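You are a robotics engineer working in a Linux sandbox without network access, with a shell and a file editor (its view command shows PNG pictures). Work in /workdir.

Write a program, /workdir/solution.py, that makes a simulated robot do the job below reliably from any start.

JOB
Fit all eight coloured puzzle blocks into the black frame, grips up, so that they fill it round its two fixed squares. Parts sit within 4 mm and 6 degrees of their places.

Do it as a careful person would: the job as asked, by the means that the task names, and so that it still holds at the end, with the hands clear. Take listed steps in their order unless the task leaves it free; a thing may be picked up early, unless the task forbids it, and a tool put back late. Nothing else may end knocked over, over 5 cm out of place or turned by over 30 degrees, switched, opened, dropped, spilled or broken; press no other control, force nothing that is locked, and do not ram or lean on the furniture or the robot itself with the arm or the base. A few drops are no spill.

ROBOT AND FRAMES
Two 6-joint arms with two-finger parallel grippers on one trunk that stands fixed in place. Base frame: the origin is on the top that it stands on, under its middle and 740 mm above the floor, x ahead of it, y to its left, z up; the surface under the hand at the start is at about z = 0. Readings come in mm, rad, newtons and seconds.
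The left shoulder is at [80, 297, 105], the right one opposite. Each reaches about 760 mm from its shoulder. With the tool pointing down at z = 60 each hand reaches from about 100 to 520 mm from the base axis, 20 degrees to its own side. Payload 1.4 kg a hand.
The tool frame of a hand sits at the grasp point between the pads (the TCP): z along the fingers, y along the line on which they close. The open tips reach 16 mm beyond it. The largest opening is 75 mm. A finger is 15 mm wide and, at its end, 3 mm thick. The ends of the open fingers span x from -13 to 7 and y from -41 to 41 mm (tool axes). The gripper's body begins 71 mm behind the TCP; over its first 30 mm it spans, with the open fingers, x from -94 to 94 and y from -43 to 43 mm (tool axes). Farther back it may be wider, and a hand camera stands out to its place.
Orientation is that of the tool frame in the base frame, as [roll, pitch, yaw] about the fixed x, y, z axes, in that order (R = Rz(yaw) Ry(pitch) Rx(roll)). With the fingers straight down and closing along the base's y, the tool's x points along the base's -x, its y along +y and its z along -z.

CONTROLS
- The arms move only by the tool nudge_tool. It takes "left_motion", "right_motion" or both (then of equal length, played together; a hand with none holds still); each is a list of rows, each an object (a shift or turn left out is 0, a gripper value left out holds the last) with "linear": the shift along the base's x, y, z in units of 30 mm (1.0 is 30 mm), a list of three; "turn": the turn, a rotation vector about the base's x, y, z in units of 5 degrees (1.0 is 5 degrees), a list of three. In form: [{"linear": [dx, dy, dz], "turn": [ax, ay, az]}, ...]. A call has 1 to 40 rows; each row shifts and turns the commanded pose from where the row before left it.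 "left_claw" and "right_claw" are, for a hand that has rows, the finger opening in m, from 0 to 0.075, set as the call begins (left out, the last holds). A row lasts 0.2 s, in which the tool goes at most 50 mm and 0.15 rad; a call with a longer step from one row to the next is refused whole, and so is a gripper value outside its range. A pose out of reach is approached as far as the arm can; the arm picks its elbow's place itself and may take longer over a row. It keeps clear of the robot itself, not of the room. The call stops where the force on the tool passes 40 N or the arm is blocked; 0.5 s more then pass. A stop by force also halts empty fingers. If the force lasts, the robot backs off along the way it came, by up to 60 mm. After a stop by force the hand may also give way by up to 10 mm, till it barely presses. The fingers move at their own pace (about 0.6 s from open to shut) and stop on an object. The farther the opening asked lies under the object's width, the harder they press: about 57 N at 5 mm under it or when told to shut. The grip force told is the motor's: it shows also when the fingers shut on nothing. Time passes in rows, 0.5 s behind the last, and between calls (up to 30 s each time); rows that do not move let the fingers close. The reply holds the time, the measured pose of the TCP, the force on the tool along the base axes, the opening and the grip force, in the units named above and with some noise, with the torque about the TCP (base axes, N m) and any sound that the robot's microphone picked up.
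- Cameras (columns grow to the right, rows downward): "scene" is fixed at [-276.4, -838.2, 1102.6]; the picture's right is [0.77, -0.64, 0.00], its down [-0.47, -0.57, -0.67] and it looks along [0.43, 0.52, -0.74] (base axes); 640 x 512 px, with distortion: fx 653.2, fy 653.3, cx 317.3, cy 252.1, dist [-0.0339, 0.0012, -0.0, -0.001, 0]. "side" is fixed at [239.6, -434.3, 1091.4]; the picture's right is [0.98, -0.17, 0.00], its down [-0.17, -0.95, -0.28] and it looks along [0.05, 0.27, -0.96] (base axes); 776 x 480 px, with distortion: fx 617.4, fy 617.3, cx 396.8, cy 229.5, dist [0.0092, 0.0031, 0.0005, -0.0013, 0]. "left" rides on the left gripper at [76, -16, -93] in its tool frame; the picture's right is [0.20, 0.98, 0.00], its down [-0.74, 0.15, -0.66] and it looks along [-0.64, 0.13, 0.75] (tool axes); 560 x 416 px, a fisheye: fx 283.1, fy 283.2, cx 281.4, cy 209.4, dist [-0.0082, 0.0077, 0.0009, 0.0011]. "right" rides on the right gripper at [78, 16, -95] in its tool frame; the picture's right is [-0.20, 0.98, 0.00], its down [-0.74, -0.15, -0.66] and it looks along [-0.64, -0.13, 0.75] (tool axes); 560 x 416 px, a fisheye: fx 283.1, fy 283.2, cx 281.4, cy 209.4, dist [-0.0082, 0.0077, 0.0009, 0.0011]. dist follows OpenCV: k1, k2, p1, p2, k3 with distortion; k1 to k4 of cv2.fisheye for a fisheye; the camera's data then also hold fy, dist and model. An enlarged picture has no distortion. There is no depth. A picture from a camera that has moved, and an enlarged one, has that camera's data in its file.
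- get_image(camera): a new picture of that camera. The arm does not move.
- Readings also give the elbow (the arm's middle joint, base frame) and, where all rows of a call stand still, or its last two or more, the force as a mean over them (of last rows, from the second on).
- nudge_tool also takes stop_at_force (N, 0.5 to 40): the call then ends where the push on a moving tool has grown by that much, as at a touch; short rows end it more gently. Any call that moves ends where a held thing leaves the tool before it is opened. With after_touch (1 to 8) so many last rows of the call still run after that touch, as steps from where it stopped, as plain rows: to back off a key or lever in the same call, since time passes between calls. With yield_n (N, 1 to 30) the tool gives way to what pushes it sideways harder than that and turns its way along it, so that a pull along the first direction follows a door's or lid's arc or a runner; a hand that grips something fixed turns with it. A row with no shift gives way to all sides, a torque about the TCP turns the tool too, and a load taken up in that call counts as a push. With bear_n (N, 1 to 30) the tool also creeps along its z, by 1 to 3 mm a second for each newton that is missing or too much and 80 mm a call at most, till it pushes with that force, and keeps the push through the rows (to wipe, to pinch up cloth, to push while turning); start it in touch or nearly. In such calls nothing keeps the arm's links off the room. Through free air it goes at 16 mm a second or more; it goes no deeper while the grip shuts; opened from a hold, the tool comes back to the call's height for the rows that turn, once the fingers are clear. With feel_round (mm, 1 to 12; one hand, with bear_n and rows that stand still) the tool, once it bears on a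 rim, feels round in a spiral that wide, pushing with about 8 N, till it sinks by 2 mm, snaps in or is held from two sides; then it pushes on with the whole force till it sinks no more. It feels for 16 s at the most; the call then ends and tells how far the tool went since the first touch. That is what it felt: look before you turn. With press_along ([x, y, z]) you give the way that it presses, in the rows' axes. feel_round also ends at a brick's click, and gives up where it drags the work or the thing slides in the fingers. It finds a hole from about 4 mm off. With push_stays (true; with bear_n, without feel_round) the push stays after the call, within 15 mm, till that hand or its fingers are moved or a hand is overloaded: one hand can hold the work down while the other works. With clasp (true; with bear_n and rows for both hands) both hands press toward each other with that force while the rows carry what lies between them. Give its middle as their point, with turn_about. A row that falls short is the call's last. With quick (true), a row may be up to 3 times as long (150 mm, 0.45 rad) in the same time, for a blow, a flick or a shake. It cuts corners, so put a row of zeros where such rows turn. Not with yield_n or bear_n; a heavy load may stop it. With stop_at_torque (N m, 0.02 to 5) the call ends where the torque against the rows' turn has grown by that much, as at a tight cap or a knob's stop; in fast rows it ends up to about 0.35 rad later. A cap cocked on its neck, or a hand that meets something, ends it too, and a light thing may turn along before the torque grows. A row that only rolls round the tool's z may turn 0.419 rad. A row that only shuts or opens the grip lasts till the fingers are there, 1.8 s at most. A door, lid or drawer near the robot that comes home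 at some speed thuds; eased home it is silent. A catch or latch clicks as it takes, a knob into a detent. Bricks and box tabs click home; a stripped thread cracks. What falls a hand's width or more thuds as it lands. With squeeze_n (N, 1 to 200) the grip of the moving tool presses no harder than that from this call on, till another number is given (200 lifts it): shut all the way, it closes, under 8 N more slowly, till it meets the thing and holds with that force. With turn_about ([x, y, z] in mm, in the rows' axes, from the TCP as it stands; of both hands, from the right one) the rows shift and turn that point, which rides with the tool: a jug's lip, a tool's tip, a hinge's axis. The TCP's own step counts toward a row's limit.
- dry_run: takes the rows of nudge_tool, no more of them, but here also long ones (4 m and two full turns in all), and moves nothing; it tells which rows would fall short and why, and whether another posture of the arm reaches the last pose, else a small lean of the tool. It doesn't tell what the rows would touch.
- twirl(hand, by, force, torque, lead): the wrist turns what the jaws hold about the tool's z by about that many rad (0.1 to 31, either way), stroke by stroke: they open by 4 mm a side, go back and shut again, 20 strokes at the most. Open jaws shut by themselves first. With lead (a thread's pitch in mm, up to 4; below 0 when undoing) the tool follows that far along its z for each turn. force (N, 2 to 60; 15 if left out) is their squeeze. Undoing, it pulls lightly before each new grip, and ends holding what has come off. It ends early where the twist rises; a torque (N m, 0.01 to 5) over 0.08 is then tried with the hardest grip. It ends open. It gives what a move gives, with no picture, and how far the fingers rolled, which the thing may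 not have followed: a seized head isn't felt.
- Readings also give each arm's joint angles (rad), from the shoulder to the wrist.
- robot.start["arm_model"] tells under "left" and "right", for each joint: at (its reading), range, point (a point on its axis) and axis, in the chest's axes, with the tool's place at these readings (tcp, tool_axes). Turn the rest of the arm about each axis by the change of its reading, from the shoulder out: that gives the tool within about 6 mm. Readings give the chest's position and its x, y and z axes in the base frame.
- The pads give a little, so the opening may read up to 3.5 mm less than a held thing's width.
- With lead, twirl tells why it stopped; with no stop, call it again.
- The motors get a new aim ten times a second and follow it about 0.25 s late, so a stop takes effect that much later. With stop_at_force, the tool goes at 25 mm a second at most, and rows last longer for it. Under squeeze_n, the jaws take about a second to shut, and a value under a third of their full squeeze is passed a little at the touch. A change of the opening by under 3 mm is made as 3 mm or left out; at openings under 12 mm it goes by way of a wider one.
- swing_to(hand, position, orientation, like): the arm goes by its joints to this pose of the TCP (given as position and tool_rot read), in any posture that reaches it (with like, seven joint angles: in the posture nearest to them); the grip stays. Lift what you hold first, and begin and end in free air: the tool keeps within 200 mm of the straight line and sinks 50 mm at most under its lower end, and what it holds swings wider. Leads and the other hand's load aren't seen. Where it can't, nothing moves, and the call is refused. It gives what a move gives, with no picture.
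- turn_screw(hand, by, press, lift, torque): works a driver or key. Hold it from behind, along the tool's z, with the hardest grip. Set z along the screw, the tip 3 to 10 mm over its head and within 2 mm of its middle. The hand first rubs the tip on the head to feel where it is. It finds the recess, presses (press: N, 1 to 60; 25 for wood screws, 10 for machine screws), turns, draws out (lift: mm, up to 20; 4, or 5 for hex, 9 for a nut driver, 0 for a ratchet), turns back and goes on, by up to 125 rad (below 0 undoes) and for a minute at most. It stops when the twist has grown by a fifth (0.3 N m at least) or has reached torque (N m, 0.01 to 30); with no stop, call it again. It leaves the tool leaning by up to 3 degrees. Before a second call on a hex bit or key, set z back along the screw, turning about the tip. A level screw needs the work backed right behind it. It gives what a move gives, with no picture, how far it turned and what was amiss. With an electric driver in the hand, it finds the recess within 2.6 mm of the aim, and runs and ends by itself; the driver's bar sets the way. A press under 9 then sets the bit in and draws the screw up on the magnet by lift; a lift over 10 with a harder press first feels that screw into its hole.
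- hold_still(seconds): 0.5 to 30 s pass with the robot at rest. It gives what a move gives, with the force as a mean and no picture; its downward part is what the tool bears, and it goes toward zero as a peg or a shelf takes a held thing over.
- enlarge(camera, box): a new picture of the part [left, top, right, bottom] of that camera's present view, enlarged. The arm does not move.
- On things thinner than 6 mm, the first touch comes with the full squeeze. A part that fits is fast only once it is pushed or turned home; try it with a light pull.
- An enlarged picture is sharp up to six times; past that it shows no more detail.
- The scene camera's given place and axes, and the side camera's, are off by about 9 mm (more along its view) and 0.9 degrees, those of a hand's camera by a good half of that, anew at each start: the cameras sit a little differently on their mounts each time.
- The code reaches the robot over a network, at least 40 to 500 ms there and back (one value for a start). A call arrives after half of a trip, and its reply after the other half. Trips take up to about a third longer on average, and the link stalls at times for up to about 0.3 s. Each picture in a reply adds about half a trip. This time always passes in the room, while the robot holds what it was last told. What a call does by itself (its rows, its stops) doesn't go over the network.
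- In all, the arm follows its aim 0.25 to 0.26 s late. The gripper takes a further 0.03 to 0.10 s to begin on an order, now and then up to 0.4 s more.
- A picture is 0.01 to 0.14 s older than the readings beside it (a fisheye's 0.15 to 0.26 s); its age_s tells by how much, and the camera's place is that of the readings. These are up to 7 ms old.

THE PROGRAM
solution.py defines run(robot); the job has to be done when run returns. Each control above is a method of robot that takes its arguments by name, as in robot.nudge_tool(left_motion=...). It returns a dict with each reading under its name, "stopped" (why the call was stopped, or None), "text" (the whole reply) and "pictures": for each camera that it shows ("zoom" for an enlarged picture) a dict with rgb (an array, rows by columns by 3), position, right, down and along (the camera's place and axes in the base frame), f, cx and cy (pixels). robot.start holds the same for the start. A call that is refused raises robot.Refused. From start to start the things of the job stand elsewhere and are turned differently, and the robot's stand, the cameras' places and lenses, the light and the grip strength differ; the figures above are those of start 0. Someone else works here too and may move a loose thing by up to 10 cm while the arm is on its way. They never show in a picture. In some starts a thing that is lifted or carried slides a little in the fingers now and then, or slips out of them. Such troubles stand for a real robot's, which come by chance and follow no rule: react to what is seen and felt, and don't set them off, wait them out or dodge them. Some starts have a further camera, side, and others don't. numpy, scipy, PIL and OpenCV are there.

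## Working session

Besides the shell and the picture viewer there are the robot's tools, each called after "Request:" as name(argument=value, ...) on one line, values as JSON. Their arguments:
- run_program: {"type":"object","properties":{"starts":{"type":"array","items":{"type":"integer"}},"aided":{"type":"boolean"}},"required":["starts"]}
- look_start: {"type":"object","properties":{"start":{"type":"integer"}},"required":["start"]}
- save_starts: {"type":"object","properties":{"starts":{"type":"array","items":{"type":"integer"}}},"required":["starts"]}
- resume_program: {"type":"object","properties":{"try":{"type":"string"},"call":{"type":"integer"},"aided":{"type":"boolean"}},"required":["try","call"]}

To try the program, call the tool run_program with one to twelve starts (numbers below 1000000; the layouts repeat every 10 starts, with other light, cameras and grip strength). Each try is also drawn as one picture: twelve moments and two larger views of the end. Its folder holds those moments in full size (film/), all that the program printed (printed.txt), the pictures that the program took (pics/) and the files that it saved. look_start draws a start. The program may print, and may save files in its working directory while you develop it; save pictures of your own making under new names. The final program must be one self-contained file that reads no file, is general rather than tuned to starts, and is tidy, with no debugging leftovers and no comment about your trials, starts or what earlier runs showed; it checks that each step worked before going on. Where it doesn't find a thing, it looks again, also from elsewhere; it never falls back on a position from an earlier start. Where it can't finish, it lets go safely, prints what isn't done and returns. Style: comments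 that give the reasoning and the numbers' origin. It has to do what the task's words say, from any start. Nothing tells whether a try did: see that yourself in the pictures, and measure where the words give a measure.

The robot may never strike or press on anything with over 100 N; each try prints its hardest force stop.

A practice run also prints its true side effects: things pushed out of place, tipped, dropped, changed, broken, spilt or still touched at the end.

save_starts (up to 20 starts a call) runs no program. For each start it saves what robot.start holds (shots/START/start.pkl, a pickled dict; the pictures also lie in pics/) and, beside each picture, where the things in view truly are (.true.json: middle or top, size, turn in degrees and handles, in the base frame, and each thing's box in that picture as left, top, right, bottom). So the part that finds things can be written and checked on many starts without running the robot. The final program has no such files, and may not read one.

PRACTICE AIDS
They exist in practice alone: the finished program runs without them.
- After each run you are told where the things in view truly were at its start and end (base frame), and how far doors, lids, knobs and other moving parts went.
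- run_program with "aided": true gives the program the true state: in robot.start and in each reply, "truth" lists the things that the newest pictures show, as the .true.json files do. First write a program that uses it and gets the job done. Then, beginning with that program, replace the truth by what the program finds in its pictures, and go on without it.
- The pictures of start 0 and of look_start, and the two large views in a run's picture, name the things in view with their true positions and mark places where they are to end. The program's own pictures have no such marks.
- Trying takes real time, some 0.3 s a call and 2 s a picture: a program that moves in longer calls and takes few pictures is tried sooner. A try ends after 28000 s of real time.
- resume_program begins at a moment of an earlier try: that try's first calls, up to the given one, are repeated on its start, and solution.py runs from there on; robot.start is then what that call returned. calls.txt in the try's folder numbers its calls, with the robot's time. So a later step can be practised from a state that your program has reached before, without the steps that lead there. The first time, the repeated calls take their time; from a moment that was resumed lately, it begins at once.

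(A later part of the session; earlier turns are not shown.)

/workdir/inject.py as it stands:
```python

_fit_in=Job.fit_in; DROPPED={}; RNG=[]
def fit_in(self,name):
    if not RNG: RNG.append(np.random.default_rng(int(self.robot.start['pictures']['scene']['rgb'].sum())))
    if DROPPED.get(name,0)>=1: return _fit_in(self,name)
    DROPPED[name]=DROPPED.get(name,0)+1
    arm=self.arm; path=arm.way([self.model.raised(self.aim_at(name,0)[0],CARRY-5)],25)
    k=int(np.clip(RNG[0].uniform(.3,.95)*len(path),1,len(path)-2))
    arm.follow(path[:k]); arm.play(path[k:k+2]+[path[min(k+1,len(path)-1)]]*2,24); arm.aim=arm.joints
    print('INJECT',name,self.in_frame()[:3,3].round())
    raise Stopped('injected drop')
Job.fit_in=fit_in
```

Request:
run_program(starts=[204,201,206,203], aided=true)

```text
start 204: the program ran to its end; ended at 249 s after 118 calls; force stops 0; side effects: none; picture: runs/038_start204/film.png
truly, at the start (base frame, mm): puzzle block middle [184.0, 59.0, 20.0], turned 53.0 degrees; puzzle block middle [382.0, 3.0, 22.0], turned -74.0 degrees; puzzle block middle [592.0, -463.0, 22.0], turned 173.0 degrees; puzzle block middle [242.0, -12.0, 22.0], turned -87.0 degrees; puzzle block middle [553.0, -118.0, 18.0], turned 24.0 degrees; puzzle block middle [422.0, -428.0, 19.0], turned -58.0 degrees; puzzle block middle [240.0, -172.0, 22.0], turned 163.0 degrees; puzzle block middle [712.0, -353.0, 22.0], turned 17.0 degrees; orange t-shirt middle [342.0, 246.0, 34.0], its own corners (two of the hem, then the upper outer ends) [[283.0, 199.0, 2.0], [330.0, 263.0, 2.0], [427.0, 183.0, 1.0], [244.0, 264.0, 1.0]], the middle of its top edge [449.0, 266.0, 2.0], 18% lying open; puzzle frame middle [414.0, -202.0, 16.0], turned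 -45.0 degrees; puzzle board middle [414.0, -202.0, 7.0], turned -45.0 degrees
truly, at the end (base frame, mm): puzzle block middle [183.0, 59.0, 20.0], turned 53.0 degrees; puzzle block middle [382.0, 3.0, 22.0], turned -74.0 degrees; puzzle block middle [173.0, -55.0, 22.0], turned -15.0 degrees; puzzle block middle [242.0, -12.0, 22.0], turned -87.0 degrees; puzzle block middle [491.0, -342.0, 22.0], turned -1.0 degrees; puzzle block middle [422.0, -428.0, 19.0], turned -57.0 degrees; puzzle block middle [240.0, -172.0, 22.0], turned 163.0 degrees; puzzle block middle [285.0, -51.0, 28.0], turned -34.0 degrees; puzzle frame middle [414.0, -202.0, 16.0], turned -45.0 degrees; orange t-shirt middle [342.0, 246.0, 34.0], its own corners (two of the hem, then the upper outer ends) [[283.0, 199.0, 2.0], [330.0, 263.0, 2.0], [427.0, 183.0, 1.0], [244.0, 264.0, 1.0]], the middle of its top edge [449.0, 266.0, 2.0], 18% lying open; puzzle board middle [414.0, -202.0, 7.0], turned -45.0 degrees
Setback with the teal block: it is not as it should be in the fingers #64 [12]
Not done: red, orange, yellow, green, teal, blue, purple, white not in the frame. #118 [20]

start 201: the program ran to its end; ended at 305 s after 139 calls; force stops 0; side effects: none; picture: runs/038_start201/film.png
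truly, at the start (base frame, mm): puzzle block middle [285.0, 23.0, 22.0], turned -8.0 degrees; puzzle block middle [500.0, -103.0, 22.0], turned -103.0 degrees; puzzle block middle [389.0, -353.0, 22.0], turned 138.0 degrees; puzzle block middle [193.0, -50.0, 22.0], turned 106.0 degrees; puzzle block middle [600.0, -222.0, 22.0], turned 113.0 degrees; puzzle block middle [515.0, -422.0, 22.0], turned 135.0 degrees; puzzle block middle [222.0, -224.0, 20.0], turned 135.0 degrees; puzzle block middle [677.0, -408.0, 22.0], turned 52.0 degrees; orange t-shirt middle [342.0, 246.0, 35.0], its own corners (two of the hem, then the upper outer ends) [[283.0, 199.0, 2.0], [330.0, 263.0, 2.0], [427.0, 183.0, 1.0], [244.0, 264.0, 1.0]], the middle of its top edge [449.0, 266.0, 2.0], 18% lying open; puzzle frame middle [414.0, -202.0, 16.0], turned -45.0 degrees; puzzle board middle [414.0, -202.0, 7.0], turned -45.0 degrees
truly, at the end (base frame, mm): puzzle block middle [277.0, 21.0, 22.0], turned 1.0 degrees; puzzle block middle [274.0, 56.0, 33.0], turned 34.0 degrees; puzzle block middle [389.0, -353.0, 22.0], turned 138.0 degrees; puzzle block middle [193.0, -50.0, 22.0], turned 106.0 degrees; puzzle block middle [357.0, -38.0, 22.0], turned 136.0 degrees; puzzle block middle [515.0, -422.0, 22.0], turned 135.0 degrees; puzzle block middle [221.0, -224.0, 20.0], turned 136.0 degrees; puzzle block middle [459.0, -311.0, 22.0], turned 58.0 degrees; puzzle frame middle [414.0, -202.0, 16.0], turned -45.0 degrees; orange t-shirt middle [342.0, 246.0, 35.0], its own corners (two of the hem, then the upper outer ends) [[283.0, 199.0, 2.0], [330.0, 263.0, 2.0], [427.0, 183.0, 1.0], [244.0, 264.0, 1.0]], the middle of its top edge [449.0, 266.0, 2.0], 18% lying open;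 puzzle board middle [414.0, -202.0, 7.0], turned -45.0 degrees
Setback with the green block: the fingers missed its grip #59 [11]
Not done: red, orange, yellow, green, teal, blue, purple, white not in the frame. #139 [25]

start 206: the program ran to its end; ended at 285 s after 123 calls; force stops 0; side effects: none; picture: runs/038_start206/film.png
truly, at the start (base frame, mm): puzzle block middle [157.0, 27.0, 21.0], turned -26.0 degrees; puzzle block middle [385.0, -23.0, 22.0], turned 158.0 degrees; puzzle block middle [508.0, -384.0, 22.0], turned 22.0 degrees; puzzle block middle [122.0, -88.0, 22.0], turned 120.0 degrees; puzzle block middle [582.0, -170.0, 22.0], turned -5.0 degrees; puzzle block middle [562.0, -435.0, 22.0], turned 45.0 degrees; puzzle block middle [303.0, 25.0, 22.0], turned -108.0 degrees; puzzle block middle [666.0, -311.0, 22.0], turned -79.0 degrees; orange t-shirt middle [341.0, 247.0, 34.0], its own corners (two of the hem, then the upper outer ends) [[283.0, 199.0, 2.0], [330.0, 263.0, 2.0], [427.0, 183.0, 1.0], [244.0, 264.0, 1.0]], the middle of its top edge [449.0, 267.0, 2.0], 18% lying open; puzzle frame middle [414.0, -202.0, 16.0], turned -45.0 degrees; puzzle board middle [414.0, -202.0, 7.0], turned -45.0 degrees
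truly, at the end (base frame, mm): puzzle block middle [157.0, 27.0, 21.0], turned -26.0 degrees; puzzle block middle [385.0, -23.0, 22.0], turned 158.0 degrees; puzzle block middle [508.0, -384.0, 22.0], turned 22.0 degrees; puzzle block middle [122.0, -88.0, 22.0], turned 120.0 degrees; puzzle block middle [268.0, -114.0, 22.0], turned 42.0 degrees; puzzle block middle [233.0, -119.0, 22.0], turned 107.0 degrees; puzzle block middle [303.0, 25.0, 22.0], turned -108.0 degrees; puzzle block middle [503.0, -307.0, 22.0], turned -93.0 degrees; puzzle frame middle [414.0, -202.0, 16.0], turned -45.0 degrees; orange t-shirt middle [341.0, 247.0, 34.0], its own corners (two of the hem, then the upper outer ends) [[283.0, 199.0, 2.0], [330.0, 263.0, 2.0], [427.0, 183.0, 1.0], [244.0, 264.0, 1.0]], the middle of its top edge [449.0, 267.0, 2.0], 18% lying open; puzzle board middle [414.0, -202.0, 7.0], turned -45.0 degrees
Setback with the white block: it is no longer where it was #74 [18]
Setback with the white block: it is no longer where it was #88 [24]
Not done: red, orange, yellow, green, teal, blue, purple, white not in the frame. #123 [32]

start 203: the program ran to its end; ended at 229 s after 106 calls; force stops 0; side effects: none; picture: runs/038_start203/film.png
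truly, at the start (base frame, mm): puzzle block middle [361.0, 164.0, 20.0], turned -172.0 degrees; puzzle block middle [401.0, -45.0, 22.0], turned 95.0 degrees; puzzle block middle [258.0, -390.0, 22.0], turned 167.0 degrees; puzzle block middle [290.0, 140.0, 22.0], turned 101.0 degrees; puzzle block middle [291.0, -51.0, 22.0], turned 171.0 degrees; puzzle block middle [291.0, -489.0, 22.0], turned -120.0 degrees; puzzle block middle [156.0, -177.0, 22.0], turned -22.0 degrees; puzzle block middle [405.0, -493.0, 22.0], turned 69.0 degrees; puzzle frame middle [300.0, -185.0, 16.0], turned -90.0 degrees; puzzle board middle [300.0, -185.0, 7.0], turned -90.0 degrees; orange t-shirt middle [566.0, 181.0, 35.0], its own corners (two of the hem, then the upper outer ends) [[491.0, 191.0, 2.0], [569.0, 202.0, 2.0], [582.0, 77.0, 1.0], [510.0, 264.0, 1.0]], the middle of its top edge [653.0, 121.0, 2.0], 17% lying open; green t-shirt middle [567.0, -554.0, 38.0], its own corners (two of the hem, then the upper outer ends) [[589.0, -611.0, 2.0], [553.0, -556.0, 1.0], [585.0, -456.0, 1.0], [620.0, -536.0, 1.0]], the middle of its top edge [572.0, -526.0, 64.0], 16% lying open
truly, at the end (base frame, mm): puzzle block middle [236.0, 70.0, 22.0], turned -120.0 degrees; puzzle block middle [401.0, -45.0, 22.0], turned 95.0 degrees; puzzle block middle [258.0, -390.0, 22.0], turned 167.0 degrees; puzzle block middle [393.0, -341.0, 22.0], turned 89.0 degrees; puzzle block middle [291.0, -51.0, 22.0], turned 171.0 degrees; puzzle block middle [291.0, -489.0, 22.0], turned -120.0 degrees; puzzle block middle [156.0, -177.0, 22.0], turned -22.0 degrees; puzzle block middle [405.0, -493.0, 22.0], turned 69.0 degrees; puzzle frame middle [300.0, -185.0, 16.0], turned -90.0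 degrees; puzzle board middle [300.0, -185.0, 7.0], turned -90.0 degrees; orange t-shirt middle [566.0, 181.0, 35.0], its own corners (two of the hem, then the upper outer ends) [[491.0, 191.0, 2.0], [569.0, 202.0, 2.0], [582.0, 77.0, 1.0], [510.0, 264.0, 1.0]], the middle of its top edge [653.0, 121.0, 2.0], 17% lying open
Setback with the red block: it is no longer where it was #19 [5]
Setback with the orange block: it is not as it should be in the fingers #85 [17]
Not done: red, orange, yellow, green, teal, blue, purple, white not in the frame. #106 [20]
```

```bash
cd /workdir && ls runs | tail -20 && wc -l src/*.py && cat build.sh && cat bank.py
```

```text
035_start202
035_start203
035_start204
035_start205
035_start206
035_start207
035_start208
035_start209
035_start213
035_start215
036_start203
036_start204
036_start205
036_start207
036_start208
037_start204
038_start201
038_start203
038_start204
038_start206
  207 src/a_geom.py
  258 src/b_view.py
   96 src/c_find.py
  274 src/d_arm.py
   84 src/e_eye.py
   87 src/f_plan.py
  544 src/g_job.py
 1550 total
cd /workdir
case "$1" in
 final) cat src/[a-y]_*.py | grep -v '^ *note(\|^ *self.report(' > solution.py;;
 inject) cat src/[a-y]_*.py debug.py inject.py > solution.py;;
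 *) cat src/[a-y]_*.py debug.py > solution.py;;
esac
python3 -c "import solution"

# practice only: each far block is first taken with a banked hold
_choose=Job.choose_hold; _take=Job.take; DONE={}
def choose_hold(self,name,block):
    if name in DONE or self.model.radius(block[:3,3])<480: return _choose(self,name,block)
    best,cheapest=None,np.inf; bank=np.radians([25,25,12][len(DONE)%3])
    for twist,lean,q in itertools.product(np.radians([0,-12,12,-24,24,-35,35,45]),np.radians(range(60,46,-2)),range(4)):
        hold=hold_pose(q*np.pi/2+twist,lean,bank); T=block@hold
        off=np.arctan2(T[1,2],T[0,2])-self.model.bearing(T[:3,3])
        cost=-3*lean+abs(twist)+2*abs(np.sin(off/2))*2+.5*self.misgiving(name,T)
        if cost<cheapest and self.camera_is_clear(name,block,hold) and self.strain(T)<.5 and self.can_get_to(T): best,cheapest,info=hold,cost,np.degrees([twist,lean,bank])
    if best is None: return _choose(self,name,block)
    print('BANK',name,info)
    return best,False
def take(self,name,block):
    r=_take(self,name,block); DONE[name]=1; return r
Job.choose_hold=choose_hold; Job.take=take
def next_block(self,last):
    w=[n for n in BLOCKS if n not in self.placed and self.tries[n]<9]
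    far=[n for n in w if n not in DONE and n in self.loose and self.model.radius(self.loose[n][:3,3])>480]
    return far[0] if far else None
Job.next_block=next_block
```

```bash
cd /workdir && cat src/g_job.py
```

```text
# ---------------------------------------------------------------- the job
WIDE, AJAR = 75, 32  # the fingers' opening to look between them, and to pass over a grip with 10 mm a side
EMPTY, TOO_WIDE = 8, 18.3  # a grip reads 9 to 17.8 between the pads, flat or by its corners; a block's body is 19.2
HOVER, POISED = 35, 7  # the hand's heights over a hold: well clear of the grip, and with the tips beside its top
CARRY = 52  # over the board: a carried block's underside clears the grips in the frame by 18 mm
GATE = THICK - 2  # over the frame's floor: here a sinking block's chamfers have passed those round its hole
SEATED = 3.0  # no corner of a seated block is farther from its place; that is within the job's 4 mm and 6 degrees
# How far a pose may be off along and about its axes. The readings' error changes with the posture, so it is
# the length of the move since the last look that counts.
FAR = [8, 8, 8, 0.03, 0.03, 0.03]  # after a long move of the arm
NEAR = [3, 3, 3, 0.007, 0.007, 0.01]  # after a short one
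GRIPPED = [2, 2, 2, 0.01, 0.01, 0.02]  # after the fingers have shut on it, or let it go
STEADY = [0.3, 0.3, 0.3, 0.003, 0.003, 0.003]  # while they hold it
SLID = [6, 6, 6, 0.2, 0.2, 0.2]  # after it has slid in them
RESTING = [0.3, 0.3, 0.02, 0.0005, 0.0005, 0.008]  # while it lies in the frame, where others may nudge it


class Job:
    """All poses in the base frame are as the arm's readings place them, so they hold only near where they were seen."""

    def __init__(self, robot):
        self.robot = robot
        self.arm, self.idle = Arm(robot, "right"), Arm(robot, "left")
        self.model = self.arm.model
        self.eye = Eye(robot, self.arm)
        self.site = self.puzzle = None  # the frame's pose and its layout
        self.table = self.model.at(280, 0.3, 0), 500  # the middle and radius of what the arm can reach of the table
        self.loose, self.placed = {}, {}  # blocks' poses: in the base frame, and in the frame's
        self.held = None  # the held block's pose in the tool's frame
        self.missed = {name: [] for name in BLOCKS}  # the tool's poses with which a block was not taken
        self.tries = dict.fromkeys(BLOCKS, 0)
        self.doubt = False  # whether the placed blocks have to be looked over
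        self.troubles = Setback, robot.Refused

    # ------------------------------------------------------------ looking
    def viewpoint(self, point, turn=0.0):
        """A pose from which the camera sees a point beyond or between the fingertips."""
        radius, bearing = self.model.radius(point), min(self.model.bearing(point), BESIDE)  # the lens is wide
        # The farther the point, the more the hand has to stay back and lean out.
        for lean, back in ((0, 0), (10, 20), (20, 45), (30, 70), (35, 100), (40, 140), (40, 220), (40, 300)):
            place = self.model.at(max(radius - back, DRAWN_IN), bearing, LOOKOUT)
            goal = pointing(place, bearing + turn, np.radians(lean))
            if self.strain(goal) < 0.4:
                return goal
        raise Setback("it is out of reach")

    def rounds(self):
        """Poses from which the hand's camera sees all that the arm can reach."""
        for radius, bearings in ((330, (15, -20, 50, -55)), (170, (-20, 30, 70))):
            for bearing in np.radians(bearings):
                yield pointing(self.model.at(radius, bearing, LOOKOUT + 20), bearing, 0.2)

    def travel(self, goal):
        self.arm.go(goal, WIDE if self.held is None else None)

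    def overviews(self):
        yield View(self.robot.get_image(camera="scene")["pictures"]["scene"])
        for goal in self.rounds():
            self.travel(goal)
            yield self.eye.look()

    def hints(self, solid, last):
        """Places to look for a part: where it was last seen, then what one overview after another suggests."""
        if last is not None:
            yield last
        for view in self.overviews():
            body = search(view, solid, *self.table)
            if body and body.score > 0.5 and self.model.radius(body.at[:3, 3]) < 780:
                yield body.at

    def notice(self, view, centre, radius):
        """Notes where a picture plainly shows loose blocks."""
        for name, solid in BLOCKS.items():
            body = None if name in self.placed else search(view, solid, centre, radius)
            if body and body.score > 0.7:
                self.loose[name] = body.at

    def close_look(self, solid, starts, spread):
        """Fits a part, within a few mm of one of some poses, in an enlarged picture. Returns its pose, or None."""
        view = self.eye.look([moved(start, solid.corners) for start in starts], margin=10 + 2 * spread[0])
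        fits = [fit(view, solid, start, spread, distance) for start in starts for distance in (0, 2 * spread[0])]
        if max(body.support for body in fits) < 0.7:
            fits.append(fit(view, solid, starts[0], SLID, max(15, 3 * spread[0])))
        body = max(fits, key=lambda body: body.support)
        note("close", view, [body], None)
        return body.at if body.support > 0.5 and body.seen > 20 else None

    def inspections(self, solid, last):
        """Goes to look at each place where a part may be, from several sides, and gives the poses it finds."""
        for hint in self.hints(solid, last):
            for turn in (0, 0.8, -0.8):
                self.travel(self.viewpoint(hint[:3, 3], turn))
                view = self.eye.look()
                self.notice(view, hint[:3, 3], 300)
                body = search(view, solid, hint[:3, 3], 200)  # someone may have moved it by 100 mm
                note("inspect %.2f" % (body.score if body else 0), view, [body] if body else [], None)
                if body and body.score > 0.5:
                    hint = body.at
                    at = self.close_look(solid, [hint], FAR)
                    if at is not None:
                        yield at
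                elif turn:
                    break

    def prepare(self):
        """Lifts both hands clear of what lies on the table, and finds where the hand's camera sits."""
        if self.idle.tool[2, 3] < LOOKOUT:  # straight up only: the bench's back wall may be close beside it
            self.idle.go(pose((LOOKOUT + 20 - self.idle.tool[2, 3]) * UP) @ self.idle.tool, pace=8)
        for goal in [pose((LOOKOUT - self.arm.tool[2, 3]) * UP) @ self.arm.tool, *self.rounds()]:
            self.arm.go(goal, 50)  # at this opening both tips fit in one sharp picture
            self.arm.grip(50)
            if self.eye.calibrate():
                self.notice(View(self.robot.start["pictures"]["scene"]), *self.table)
                return
        raise Setback("the hand's camera does not show the fingertips")

    def find_frame(self):
        """Finds the frame; the first time also its two fixed squares, and so where each block belongs."""
        bare = frame_solid([])
        grid = list(itertools.product(range(COLUMNS), range(ROWS)))
        tops = np.c_[cell_centre(grid), np.full(len(grid), RIM)]
        for at in self.inspections(bare, self.site):
            if self.puzzle:  # without its squares it looks the same from either end
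                self.site = at @ pose(turn=np.pi * UP * (at[:3, 0] @ self.site[:3, 0] < 0))
                return
            view = self.eye.look(moved(at, bare.corners))
            pixels = view.project(moved(inverse(view.pose) @ at, tops))
            dark = sample(cv2.blur(view.likeness("frame"), (9, 9)), pixels[None])[0] * view.shows(pixels)
            first, second, third = np.argsort(-dark)[:3]
            fixed = [grid[first], grid[second]]
            cover = dark[second] > dark[third] + 0.25 and exact_cover(set(grid) - set(fixed), list(SHAPES))
            note("squares", fixed, np.sort(dark)[-4:])
            if cover:
                self.site, self.puzzle = at, Puzzle(fixed, cover)
                return
        if not self.puzzle:  # later on, blocks may hide it; the board's stops hold it where it was
            raise Setback("the frame with its two fixed squares is not to be seen")

    def find(self, name):
        for at in self.inspections(BLOCKS[name], self.loose.get(name)):
            self.loose[name] = at
            return at
        self.loose.pop(name, None)
        raise Setback("it is not to be seen")

    # ------------------------------------------------------------ choosing a hold
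    def strain(self, tool):
        """How awkward a pose is: near the end of a joint, stretched, or cramped. Infinite out of reach."""
        # The robot keeps the camera about 90 mm from the axis of the arm's base, which is 100 mm high.
        camera = (tool @ self.eye.mount)[:3, 3]
        room = np.hypot(self.model.radius(camera), max(camera[2] - 100, 0))
        joints = self.model.posture(tool) if room > 95 else None
        if joints is None:
            return np.inf
        # The wrist touches the trunk 60 mm from the base frame's axis.
        cramped = [(115 - room) / 40, (100 - np.hypot(*self.model.chain(joints)[1][4, :2])) / 40]
        # Within these bounds the roll, the elbow and the pitch have travel left for any correction.
        return np.maximum([abs(joints[5]) - 1.6, 0.95 - joints[2], 2 * (joints[3] - 1.35), *cramped], 0).sum()

    def misgiving(self, name, tool):
        """Counts the tries with much the same pose of the tool in which a block was not taken."""
        apart = [six(inverse(tool) @ other) * [1, 1, 1, 100, 100, 100] for other in self.missed[name]]
        return sum(np.linalg.norm(step) < 30 for step in apart)

    def from_frame(self, points):
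        """The least distance, seen from above, from some points to the frame."""
        out = np.abs(moved(inverse(self.site), points)[:, :2]) - self.puzzle.solid.boxes.max((0, 1))[:2]
        return np.linalg.norm(np.maximum(out, 0), axis=1).min()

    def clearance(self, name, points):
        """The same to the frame and to other blocks."""
        points = np.reshape(points, (-1, 3))
        least = self.from_frame(points)
        for other, at in self.loose.items():
            if other != name:
                cells = moved(at, cell_points(other))
                least = min(least, np.linalg.norm(points[:, None, :2] - cells[:, :2], axis=2).min() - 0.7 * CELL)
        return least

    def camera_is_clear(self, name, block, hold):
        """A hand that leans far carries its camera low. The camera's case reaches 18 mm from its lens."""
        camera = (block @ hold @ self.eye.mount)[:3, 3]
        # A block that lies flat shows what is level better than the arm's readings do.
        level = block if tilt_of(block) < 0.12 else pose(block[:3, 3])
        # Over the first 30 mm past the board's edge, a block sinks from lying on it to lying on the table.
        beside_board = ramp((np.abs(moved(inverse(self.site), block[:3, 3])[:2]) - BOARD).max(), 0, 30)
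        height = moved(inverse(level), camera)[2] - 18 - BOARD_Z * beside_board
        return height > TALL + 15 or (height > 4 and self.clearance(name, camera) > 35)

    def can_get_to(self, tool):
        return self.arm.is_clear([self.model.raised(tool, CARRY), tool])

    def direct_hold(self, name, block):
        """The best hold with which a block can be taken and then put in its place, or None."""
        place, best, cheapest = self.site @ self.puzzle.places[name], None, 1.5
        middle = cell_points(name).mean(0) / CELL
        # The camera's view is already 41 degrees off the fingers; with more lean it would see the hole too flat.
        for lean, quarters in itertools.product(np.radians([0, 6, 12, 18]), range(4)):
            hold = hold_pose(quarters * np.pi / 2, lean)
            # The fingers hide what lies beyond them, so the block's bulk is best toward the camera.
            cost = 2 * lean - 0.2 * middle @ hold[:3, 0] + self.misgiving(name, block @ hold)
            for at in (block, place):
                cost += self.strain(at @ hold) if cost < cheapest else np.inf
            if cost < cheapest and self.camera_is_clear(name, block, hold) and self.can_get_to(block @ hold):
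                best, cheapest = hold, cost
        return best

    def rough_hold(self, name, block):
        """The best hold with which a block can be taken at all, if need be by its grip's corners."""
        best, cheapest = None, np.inf
        twists = np.radians([0, -12, 12, -24, 24, -35, 35, 45])
        leans = np.radians([*range(0, 40, 4), *range(40, 70, 2), -8, -16, -24, -32])  # far out, each degree counts
        banks = np.radians([0, 12, 25])  # with more, the upper finger would pass over the grip
        for bank, twist, lean, quarters in itertools.product(banks, twists, leans, range(4)):
            hold, cost = hold_pose(quarters * np.pi / 2 + twist, lean, bank), abs(lean) + abs(twist) + 3 * bank
            if cost < cheapest and self.camera_is_clear(name, block, hold):
                cost += 2 * self.strain(block @ hold) + 0.5 * self.misgiving(name, block @ hold)
                if cost < cheapest and self.can_get_to(block @ hold):
                    best, cheapest = hold, cost
        if best is None:
            raise Setback("it is out of reach")
        note("rough", six(best) * [1, 1, 1, 57, 57, 57], np.degrees(np.pi - tilt_of(best)), self.model.posture(block @ best))
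        return best

    def choose_hold(self, name, block):
        """A hold for the block, and whether it will do for putting it in its place."""
        hold = self.direct_hold(name, block)
        return (self.rough_hold(name, block), False) if hold is None else (hold, True)

    def free_spot(self, name):
        """The tool's pose for setting the held block down on the board, where a better hold can be had."""
        here = (self.arm.tool @ self.held)[:3, 3]
        (end, side), yaws = BOARD.astype(int) // 20 * 20 - [40, 60], np.radians(range(0, 360, 15))
        # A block that hangs too far askew is set down as if it hung straight; it then tips flat.
        for hold in (inverse(self.held), hold_pose(heading_of(inverse(self.held)), 0)):
            spots = []
            for x, y, yaw in itertools.product(range(-end, end + 1, 20), range(-side, side + 1, 20), yaws):
                at = self.site @ pose([x, y, BOARD_Z - FLOOR_Z], yaw * UP)
                # Wholly on the board, beside the frame, and where the fingers can point straight down.
                if abs(x) > 120 and 220 < self.model.radius(at[:3, 3]) < 440:
                    ahead = np.cos(heading_of(at @ hold) - self.model.bearing(at[:3, 3]))
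                    spots.append((np.linalg.norm(at[:3, 3] - here) - 60 * ahead, at))
            spots.sort(key=lambda spot: spot[0])
            for room, (_, at) in itertools.product((50, 35, 22), spots):
                if (self.clearance(name, moved(at, cell_points(name))) > room and self.camera_is_clear(name, at, hold)
                        and self.strain(at @ hold) < 0.1 and self.direct_hold(name, at) is not None):
< truncated lines 249-259 >
...hold is None:
                hold, direct = self.choose_hold(name, block)
                missed.append(block @ hold)  # till the fingers have it
                note("BLOCK", name, six(block), direct, np.degrees(np.pi - tilt_of(hold)), self.model.posture(block @ hold))
            arm.go(self.model.raised(block @ hold, height), AJAR, pace=20 if spread is FAR else 6)
            block = self.close_look(BLOCKS[name], [block], spread)
            if block is None:
                raise Setback("it is no longer where it was")
            self.loose[name], spread = block, NEAR
            off = np.abs(six(inverse(arm.tool) @ self.model.raised(block @ hold, height)))
            note("take", height, off * [1, 1, 1, 57, 57, 57])
            if height == POISED:
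                if (off < [7, 5, 9, 0.06, 0.06, 0.06]).all():  # the wrist alone makes up for so much
                    return block, hold, direct
            elif self.strain(block @ hold) > self.strain(missed[-1]) + 0.05:
                hold = None  # at the edge of the reach, a few mm more call for another hold
                missed.pop()
            elif (off < [15, 12, 20, 0.15, 0.15, 0.15]).all():
                arm.anchor()
                height = POISED
        raise Setback("the hand does not get over its grip")

    def take(self, name, block):
        """Takes a block by its grip and lifts it. Tells whether the hold is a direct one."""
        arm = self.arm
        block, hold, direct = self.close_in(name, block)
        arm.inch(block @ hold, PAD)
        note("at grip", six(inverse(block @ hold) @ arm.tool) * [1, 1, 1, 57, 57, 57])
        if np.linalg.norm(moved(arm.tool, PAD) - moved(block @ hold, PAD)) > 4:  # a third of the grip
            raise Setback("the fingers do not get to its grip")
        held = inverse(arm.tool) @ block
        arm.grip(0)
        note("gripped", arm.opening)
        if not EMPTY < arm.opening < TOO_WIDE:
            raise Setback("the fingers missed its grip")
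        self.held = held
        self.missed[name].clear()
        arm.go(self.model.raised(arm.tool, CARRY), pace=10)
        self.check_hold(name)
        return direct

    def check_hold(self, name):
        """Measures how the block sits in the fingers; they may have turned it square to themselves."""
        faces = moved(pose(turn=turn_of(self.held)), [(1, 0, 0), (0, 1, 0), (-1, 0, 0), (0, -1, 0)])
        face = faces[faces[:, 1].argmax()]  # the grip's side that looks most along the tool's y
        axis, angle = unit(np.cross(face, (0, 1, 0))), np.arccos(min(face[1], 1))
        starts = [self.arm.tool @ pose(PAD, turn * axis) @ pose(-PAD) @ self.held
                  for turn in np.linspace(0, angle, 1 + int(angle / 0.15))]
        at = self.close_look(BLOCKS[name], starts, GRIPPED)
        if at is None or self.arm.opening < EMPTY:
            raise Setback("it is not as it should be in the fingers")
        note("held", six(inverse(self.held) @ inverse(self.arm.tool) @ at) * [1, 1, 1, 57, 57, 57])
        self.held = inverse(self.arm.tool) @ at

    def let_go(self, name):
        """Opens the fingers and lifts them off the grip."""
        self.loose[name] = self.arm.tool @ self.held
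        self.held = None
        self.arm.grip(AJAR)
        self.arm.go(self.model.raised(self.arm.tool, 45), pace=10)

    def set_down(self, name):
        """Puts the held block on a free spot."""
        goal = self.free_spot(name)
        self.arm.go(self.model.raised(goal, CARRY))
        self.arm.go(self.model.tipped(goal, 25), pace=8)
        self.touch_down()
        self.let_go(name)

    def touch_down(self):
        """Lowers the held block till the arm's readings show that it follows no more."""
        for _ in range(12):
            if not self.arm.inch(self.model.tipped(self.arm.tool, -20), PAD):
                return
        raise Setback("it found nothing to stand on")

    # ------------------------------------------------------------ fitting
    def sight(self, name=None, spread=NEAR, margin=22):
        """Fits the frame, the placed blocks and the held one in one picture of a block's place, or of all places.

        The camera's own error then drops out of how the held block stands to its hole. Returns the placed blocks."""
        arm = self.arm
        corners = moved(self.puzzle.places[name], BLOCKS[name].corners) if name else self.puzzle.solid.corners
        rim = np.array(list(itertools.product((-margin, margin), (-margin, margin), [0])))
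        points = moved(self.site, corners.reshape(-1, 1, 3) + rim).reshape(-1, 3)
        fixed = [Body(self.puzzle.solid, np.eye(4)), *(Body(BLOCKS[other], at) for other, at in self.placed.items())]
        own = [] if self.held is None else [Body(BLOCKS[name], self.in_frame(), held=True)]
        for body in own:
            points = np.r_[points, moved(self.site @ body.at, body.solid.corners).reshape(-1, 3)]
        view = self.eye.look(points, margin=4)
        coarse, fine = reaches_for(view, points.mean(0), 2 * spread[0])
        camera = refine(view, fixed + own, coarse, inverse(self.site) @ view.pose, spread, coarse=True)
        for body in fixed[1:] + own:
            body.spread = STEADY if body.held else GRIPPED if name in (None, body.solid.name) else RESTING
        camera = refine(view, fixed + own, fine, camera, NEAR)
        # A block can be drawn to its neighbours' edges; one that fits badly is tried again from where it was expected.
        strays = [body for body in fixed[1:] + own if body.support < 0.7]
        for body in strays:
            body.at, body.spread = body.expected, STEADY if body.held else RESTING
        if strays:
            camera = refine(view, fixed + own, fine[1:], camera, NEAR)
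        note("sight", view, fixed + own, camera)
        if sum((body.support - 0.45) * body.seen for body in fixed) <= 0:  # a false fit meets under half of the edges
            raise Setback("the frame is not where it was expected")
        self.site = view.pose @ inverse(camera)
        self.placed.update({body.solid.name: body.at for body in fixed[1:] if body.support > 0.6})
        for body in own:
            if body.support > 0.65:
                self.held = inverse(arm.tool) @ self.site @ body.at
            elif body.at[2, 3] > GATE:  # lower down, its neighbours hide too much of it
                self.check_hold(name)
        return {body.solid.name: body for body in fixed[1:]}

    def in_frame(self):
        """The held block's pose in the frame."""
        return inverse(self.site) @ self.arm.tool @ self.held

    def aim_at(self, name, height):
        """The tool's pose that holds the block over the middle of the room left for it, and the block's middle."""
        at = self.puzzle.shifted(name, self.puzzle.best_offset(name, self.placed), height)
        goal = self.site @ at @ inverse(self.held)
        in_reach = self.model.solve(goal, self.arm.joints, 0.04)[1] <= 2 or self.model.posture(goal) is not None
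        if goal[2, 2] > -0.85 or not in_reach:  # leaning by over 30 degrees, the hand has no room between the grips
            raise Setback("it has turned too far in the fingers")
        return goal, moved(self.held, cell_points(name).mean(0))

    def line_up(self, name):
        """Holds the block 3 mm over its hole, so that the shoulder joint alone will sink it through the chamfers.

        They take up what is left: the lower one is 1.3 mm high, and the frame's lead-in as wide."""
        arm, far = self.arm, True
        for _ in range(6):
            if far:
                # Sinking tips the block; it starts tipped back, to be level when it is two thirds in.
                arm.go(self.model.tipped(self.aim_at(name, 4)[0], TOP - 1), pace=6)
            else:
                arm.inch(*self.aim_at(name, GATE), lower=False)
            self.sight(name)
            turns = np.abs(self.model.fine_turns(*self.aim_at(name, GATE), arm.joints))
            self.report("gate %s" % (turns * 1000), name)
            if (turns[3:] < [0.0025, 0.003, 0.009]).all():  # half a millimetre at the block's ends
                return
            far = turns[3:5].max() > 0.03

    def sink(self, name):
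        """Lowers the lined-up block to the frame's floor. Tells whether it got there."""
        self.arm.inch(*self.aim_at(name, GATE - 1))
        self.report("entered", name)
        if self.in_frame()[2, 3] < GATE + 1:
            self.arm.inch(*self.aim_at(name, -1))
        self.sight(name)
        self.report("floor", name)
        return moved(self.in_frame(), cell_points(name).mean(0))[2] < 2.5  # caught on an edge, it is 10 mm up

    def fit_in(self, name):
        """Carries the held block over the grips, lowers it between them, sinks it, and leaves it there."""
        self.arm.go(self.model.raised(self.aim_at(name, 0)[0], CARRY - 5))
        self.sight(name, FAR, margin=45)
        self.arm.anchor()
        self.arm.go(self.model.raised(self.aim_at(name, 0)[0], TALL + 5), pace=6)
        self.sight(name, margin=30)
        for _ in range(5):
            self.line_up(name)
            if self.sink(name):
                break
        else:
            self.doubt = True  # a neighbour may be out of its place
            raise Setback("it does not go in")
        at = self.in_frame()
        self.let_go(name)
        self.count_in(name, at)
        self.check_seats(name)

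    def distance_from_place(self, name, at):
        corners = BLOCKS[name].corners
        return np.abs(moved(at, corners) - moved(self.puzzle.places[name], corners)).max()

    def count_in(self, name, at):
        """Notes a block as placed. It lies flat on the floor, whatever its fit says."""
        self.loose.pop(name, None)
        self.tries[name] = 0
        self.placed[name] = self.puzzle.shifted(name, self.puzzle.offset(name, at), 0)

    def is_seated(self, body):
        return body.support > 0.6 and self.distance_from_place(body.solid.name, body.at) < SEATED

    def check_seats(self, name=None, spread=NEAR):
        """Looks whether a block, or each one, sits in its place; one that does not counts as loose again."""
        bodies, amiss = self.sight(name, spread, margin=50 if name else 5), []
        for other in [name] if name else bodies:
            body = bodies[other]
            if not self.is_seated(body):
                note("doubt", other, body.support, body.at[2, 3], np.degrees(tilt_of(body.at)))
                body = self.sight(other)[other]  # in a closer picture, more of its edges stand apart
            note("seat", other, body.support, body.at[2, 3], np.degrees(tilt_of(body.at)), "|", *(f"{n[:3]} {self.puzzle.offset(n, T) * [1, 1, 57]}" for n, T in self.placed.items() if name or n == other))
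            if self.is_seated(body):
                self.count_in(other, body.at)
            else:
                self.loose[other] = self.site @ self.placed.pop(other)
                amiss.append(other)
        if amiss:
            raise Setback(f"not seen in its place: {', '.join(amiss)}")

    # ------------------------------------------------------------ the whole job
    def advance(self, name):
        """Takes a block to its place or, where one hold cannot do that, to a spot from which one can."""
        block = self.find(name)
        if self.distance_from_place(name, inverse(self.site) @ block) < 20:
            # Near its place it may be seated after all, which only the frame in the same picture can tell.
            self.sight(name, FAR, margin=45)
            if self.distance_from_place(name, inverse(self.site) @ block) < SEATED:
                return self.count_in(name, inverse(self.site) @ block)
        if self.take(name, block):
            self.fit_in(name)
        else:
            self.set_down(name)

    def back_off(self, name):
        """Lifts the hand clear after a setback. A block that is still in the fingers stays there."""
        arm = self.arm
        fallen = None if self.held is None else arm.tool @ self.held
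        with contextlib.suppress(*self.troubles):
            arm.grip(0 if self.held is not None else max(arm.opening, AJAR))
            arm.go(self.model.raised(arm.tool, np.clip(100 - arm.tool[2, 3], 0, CARRY)), pace=10)
            arm.anchor()
        if self.held is not None and arm.opening < EMPTY:
            self.held, self.loose[name] = None, pose([*fallen[:2, 3], BOARD_Z])
            self.tries[name] = 0  # it goes first, as it may lie on top of others

    def give_up(self, name):
        """Leaves no block in the fingers, and the hand clear."""
        with contextlib.suppress(*self.troubles):
            if self.held is not None:
                self.set_down(name)
        with contextlib.suppress(*self.troubles):
            if self.held is not None:
                self.touch_down()
                self.let_go(name)
        self.back_off(name)

    def next_block(self, last):
        """What lies on the frame goes first; then the nearest, to clear the way.

        A block gets three tries in a row, and that three times over."""
        def rank(name):
            place = self.loose[name][:3, 3] if name in self.loose else np.full(3, 1000)
            return self.tries[name] // 3, self.from_frame([place]) > 0, name != last, self.model.radius(place)
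        waiting = [name for name in BLOCKS if name not in self.placed and self.tries[name] < 9]
        return min(waiting, key=rank, default=None)

    def work(self):
        """Goes on till all blocks are seen seated, or till the tries or the setbacks are used up."""
        name, ready, unsure, setbacks = None, False, True, 0
        while setbacks < 30:
            try:
                if not ready:
                    self.prepare()
                    ready = True
                if self.held is not None:
                    self.set_down(name)
                if unsure:
                    self.find_frame()
                    unsure = False
                name = self.next_block(name)
                if name and not self.doubt:
                    self.tries[name] += 1
                    self.advance(name)
                    continue
                self.doubt = False
                self.travel(self.viewpoint(self.site[:3, 3], turn=(0, 0.5, -0.5)[setbacks % 3]))
                self.check_seats(spread=FAR)
                if not name:
                    break
            except self.troubles as trouble:
                print(f"Setback{f' with the {name} block' if name else ''}: {trouble}")
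                self.back_off(name)
                unsure = True
                setbacks += 10 if isinstance(trouble, Bump) else 1  # the third bump ends the work
        else:
            self.give_up(name)
        left = [other for other in BLOCKS if other not in self.placed]
        print(f"Not done: {', '.join(left)} not in the frame." if left else "All eight blocks are in the frame.")


def run(robot):
    Job(robot).work()
```

```bash
cd /workdir && cat src/f_plan.py
```

```text
# ---------------------------------------------------------------- the puzzle
def turned(cells, quarters):
    for _ in range(quarters % 4):
        cells = [(-y, x) for x, y in cells]
    return cells


def exact_cover(free, names):
    """For each block its grip's cell, quarter turns and cells, so that together they fill the free cells."""
    if not names:
        return None if free else {}
    first = min(free)
    for name, quarters in itertools.product(names, range(4)):
        shape = turned(SHAPES[name], quarters)
        x, y = np.subtract(first, min(shape))
        cells = {(x + dx, y + dy) for dx, dy in shape}
        rest = exact_cover(free - cells, [n for n in names if n != name]) if cells <= free else None
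        if rest is not None:
            return {name: ((x, y), quarters, cells), **rest}
    return None


class Puzzle:
    """The places of the blocks in the frame, and the room that is left between them."""

    def __init__(self, fixed, cover):
        self.solid = frame_solid(fixed)
        self.places = {name: pose([*cell_centre(cell), 0], quarters * np.pi / 2 * UP)
                       for name, (cell, quarters, _) in cover.items()}
        self.middles = {name: cell_centre(list(cells)).mean(0) for name, (_, _, cells) in cover.items()}
        owners = {cell: name for name, (_, _, cells) in cover.items() for cell in cells}
        # One row for each end of each cell side on a block's outline: the block, its neighbour, where, which way.
        self.joins = [(name, owners.get((x + dx, y + dy)),
                       cell_centre((x + dx / 2 + end * dy, y + dy / 2 + end * dx)), (dx, dy))
                      for (x, y), name in owners.items() for dx, dy in ((1, 0), (0, 1), (-1, 0), (0, -1))
                      for end in (-0.47, 0.47) if owners.get((x + dx, y + dy)) != name]

    def offset(self, name, at):
        """How far a block is from its place: x and y of its middle, and its turn."""
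        shift, middle = at @ inverse(self.places[name]), np.r_[self.middles[name], 0]
        return np.r_[(moved(shift, middle) - middle)[:2], yaw_of(shift)]

    def shifted(self, name, offset, z):
        """A block's level pose at an offset from its place, and at a height over the floor."""
        middle = np.r_[self.middles[name], 0]
        return pose(middle + [*offset[:2], z], offset[2] * UP) @ pose(-middle) @ self.places[name]

    def gaps(self, offsets):
        """The gap in mm at each join, for the given offsets of all blocks."""
        def shift(name, point):
            if name is None:
                return np.zeros(2)
            (x, y), offset = point - self.middles[name], offsets[name]
            return offset[:2] + offset[2] * np.array([-y, x])
        return np.array([2 * GAP + (shift(other, point) - shift(name, point)) @ way
                         for name, other, point, way in self.joins])

    def best_offset(self, name, placed):
        """The offset that leaves the most room for this block and for those still to come.

        Each gap costs more as it narrows, by a factor of e for each GAP; a turn counts at a radius of 30 mm."""
        known = {other: self.offset(other, at) for other, at in placed.items() if other != name}
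        free = [other for other in self.places if other not in known]
        scale = np.tile([1, 1, 1 / 30], len(free))

        def gaps(x):
            return self.gaps({**known, **dict(zip(free, (x * scale).reshape(-1, 3)))})
        base = gaps(0 * scale)
        slopes = np.array([gaps(x) - base for x in np.eye(len(scale))]).T
        x = least_squares(lambda x: np.exp(np.minimum(-(base + slopes @ x) / (2 * GAP), 20)), 0 * scale).x
        return (x * scale).reshape(-1, 3)[free.index(name)]


# ---------------------------------------------------------------- holding a block
PAD = np.array([-1.0, 0.0, 9.5])  # the middle of the pads' last 13 mm, in the tool's frame


def hold_pose(heading, lean, bank=0.0):
    """The tool's pose in the frame of a block whose grip it holds.

    The tips stay 5 mm over the block's top (2 mm at a lean); lying on it, they would drag it along as they open.
    A hand that has to lean far is short of reach, and takes the grip up to 4 mm less deep. Banked about its
    heading, it carries the camera higher and can lean farther; it then grips higher, to spare the lower finger."""
    aim = pose((TOP + 11.5 + 7 * bank) * UP, heading * UP) @ pose(turn=(bank, 0, 0))
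    return aim @ pointing(0, 0, lean) @ pose(-PAD - 4 * ramp(lean, 0.7, 0.95) * UP)
```

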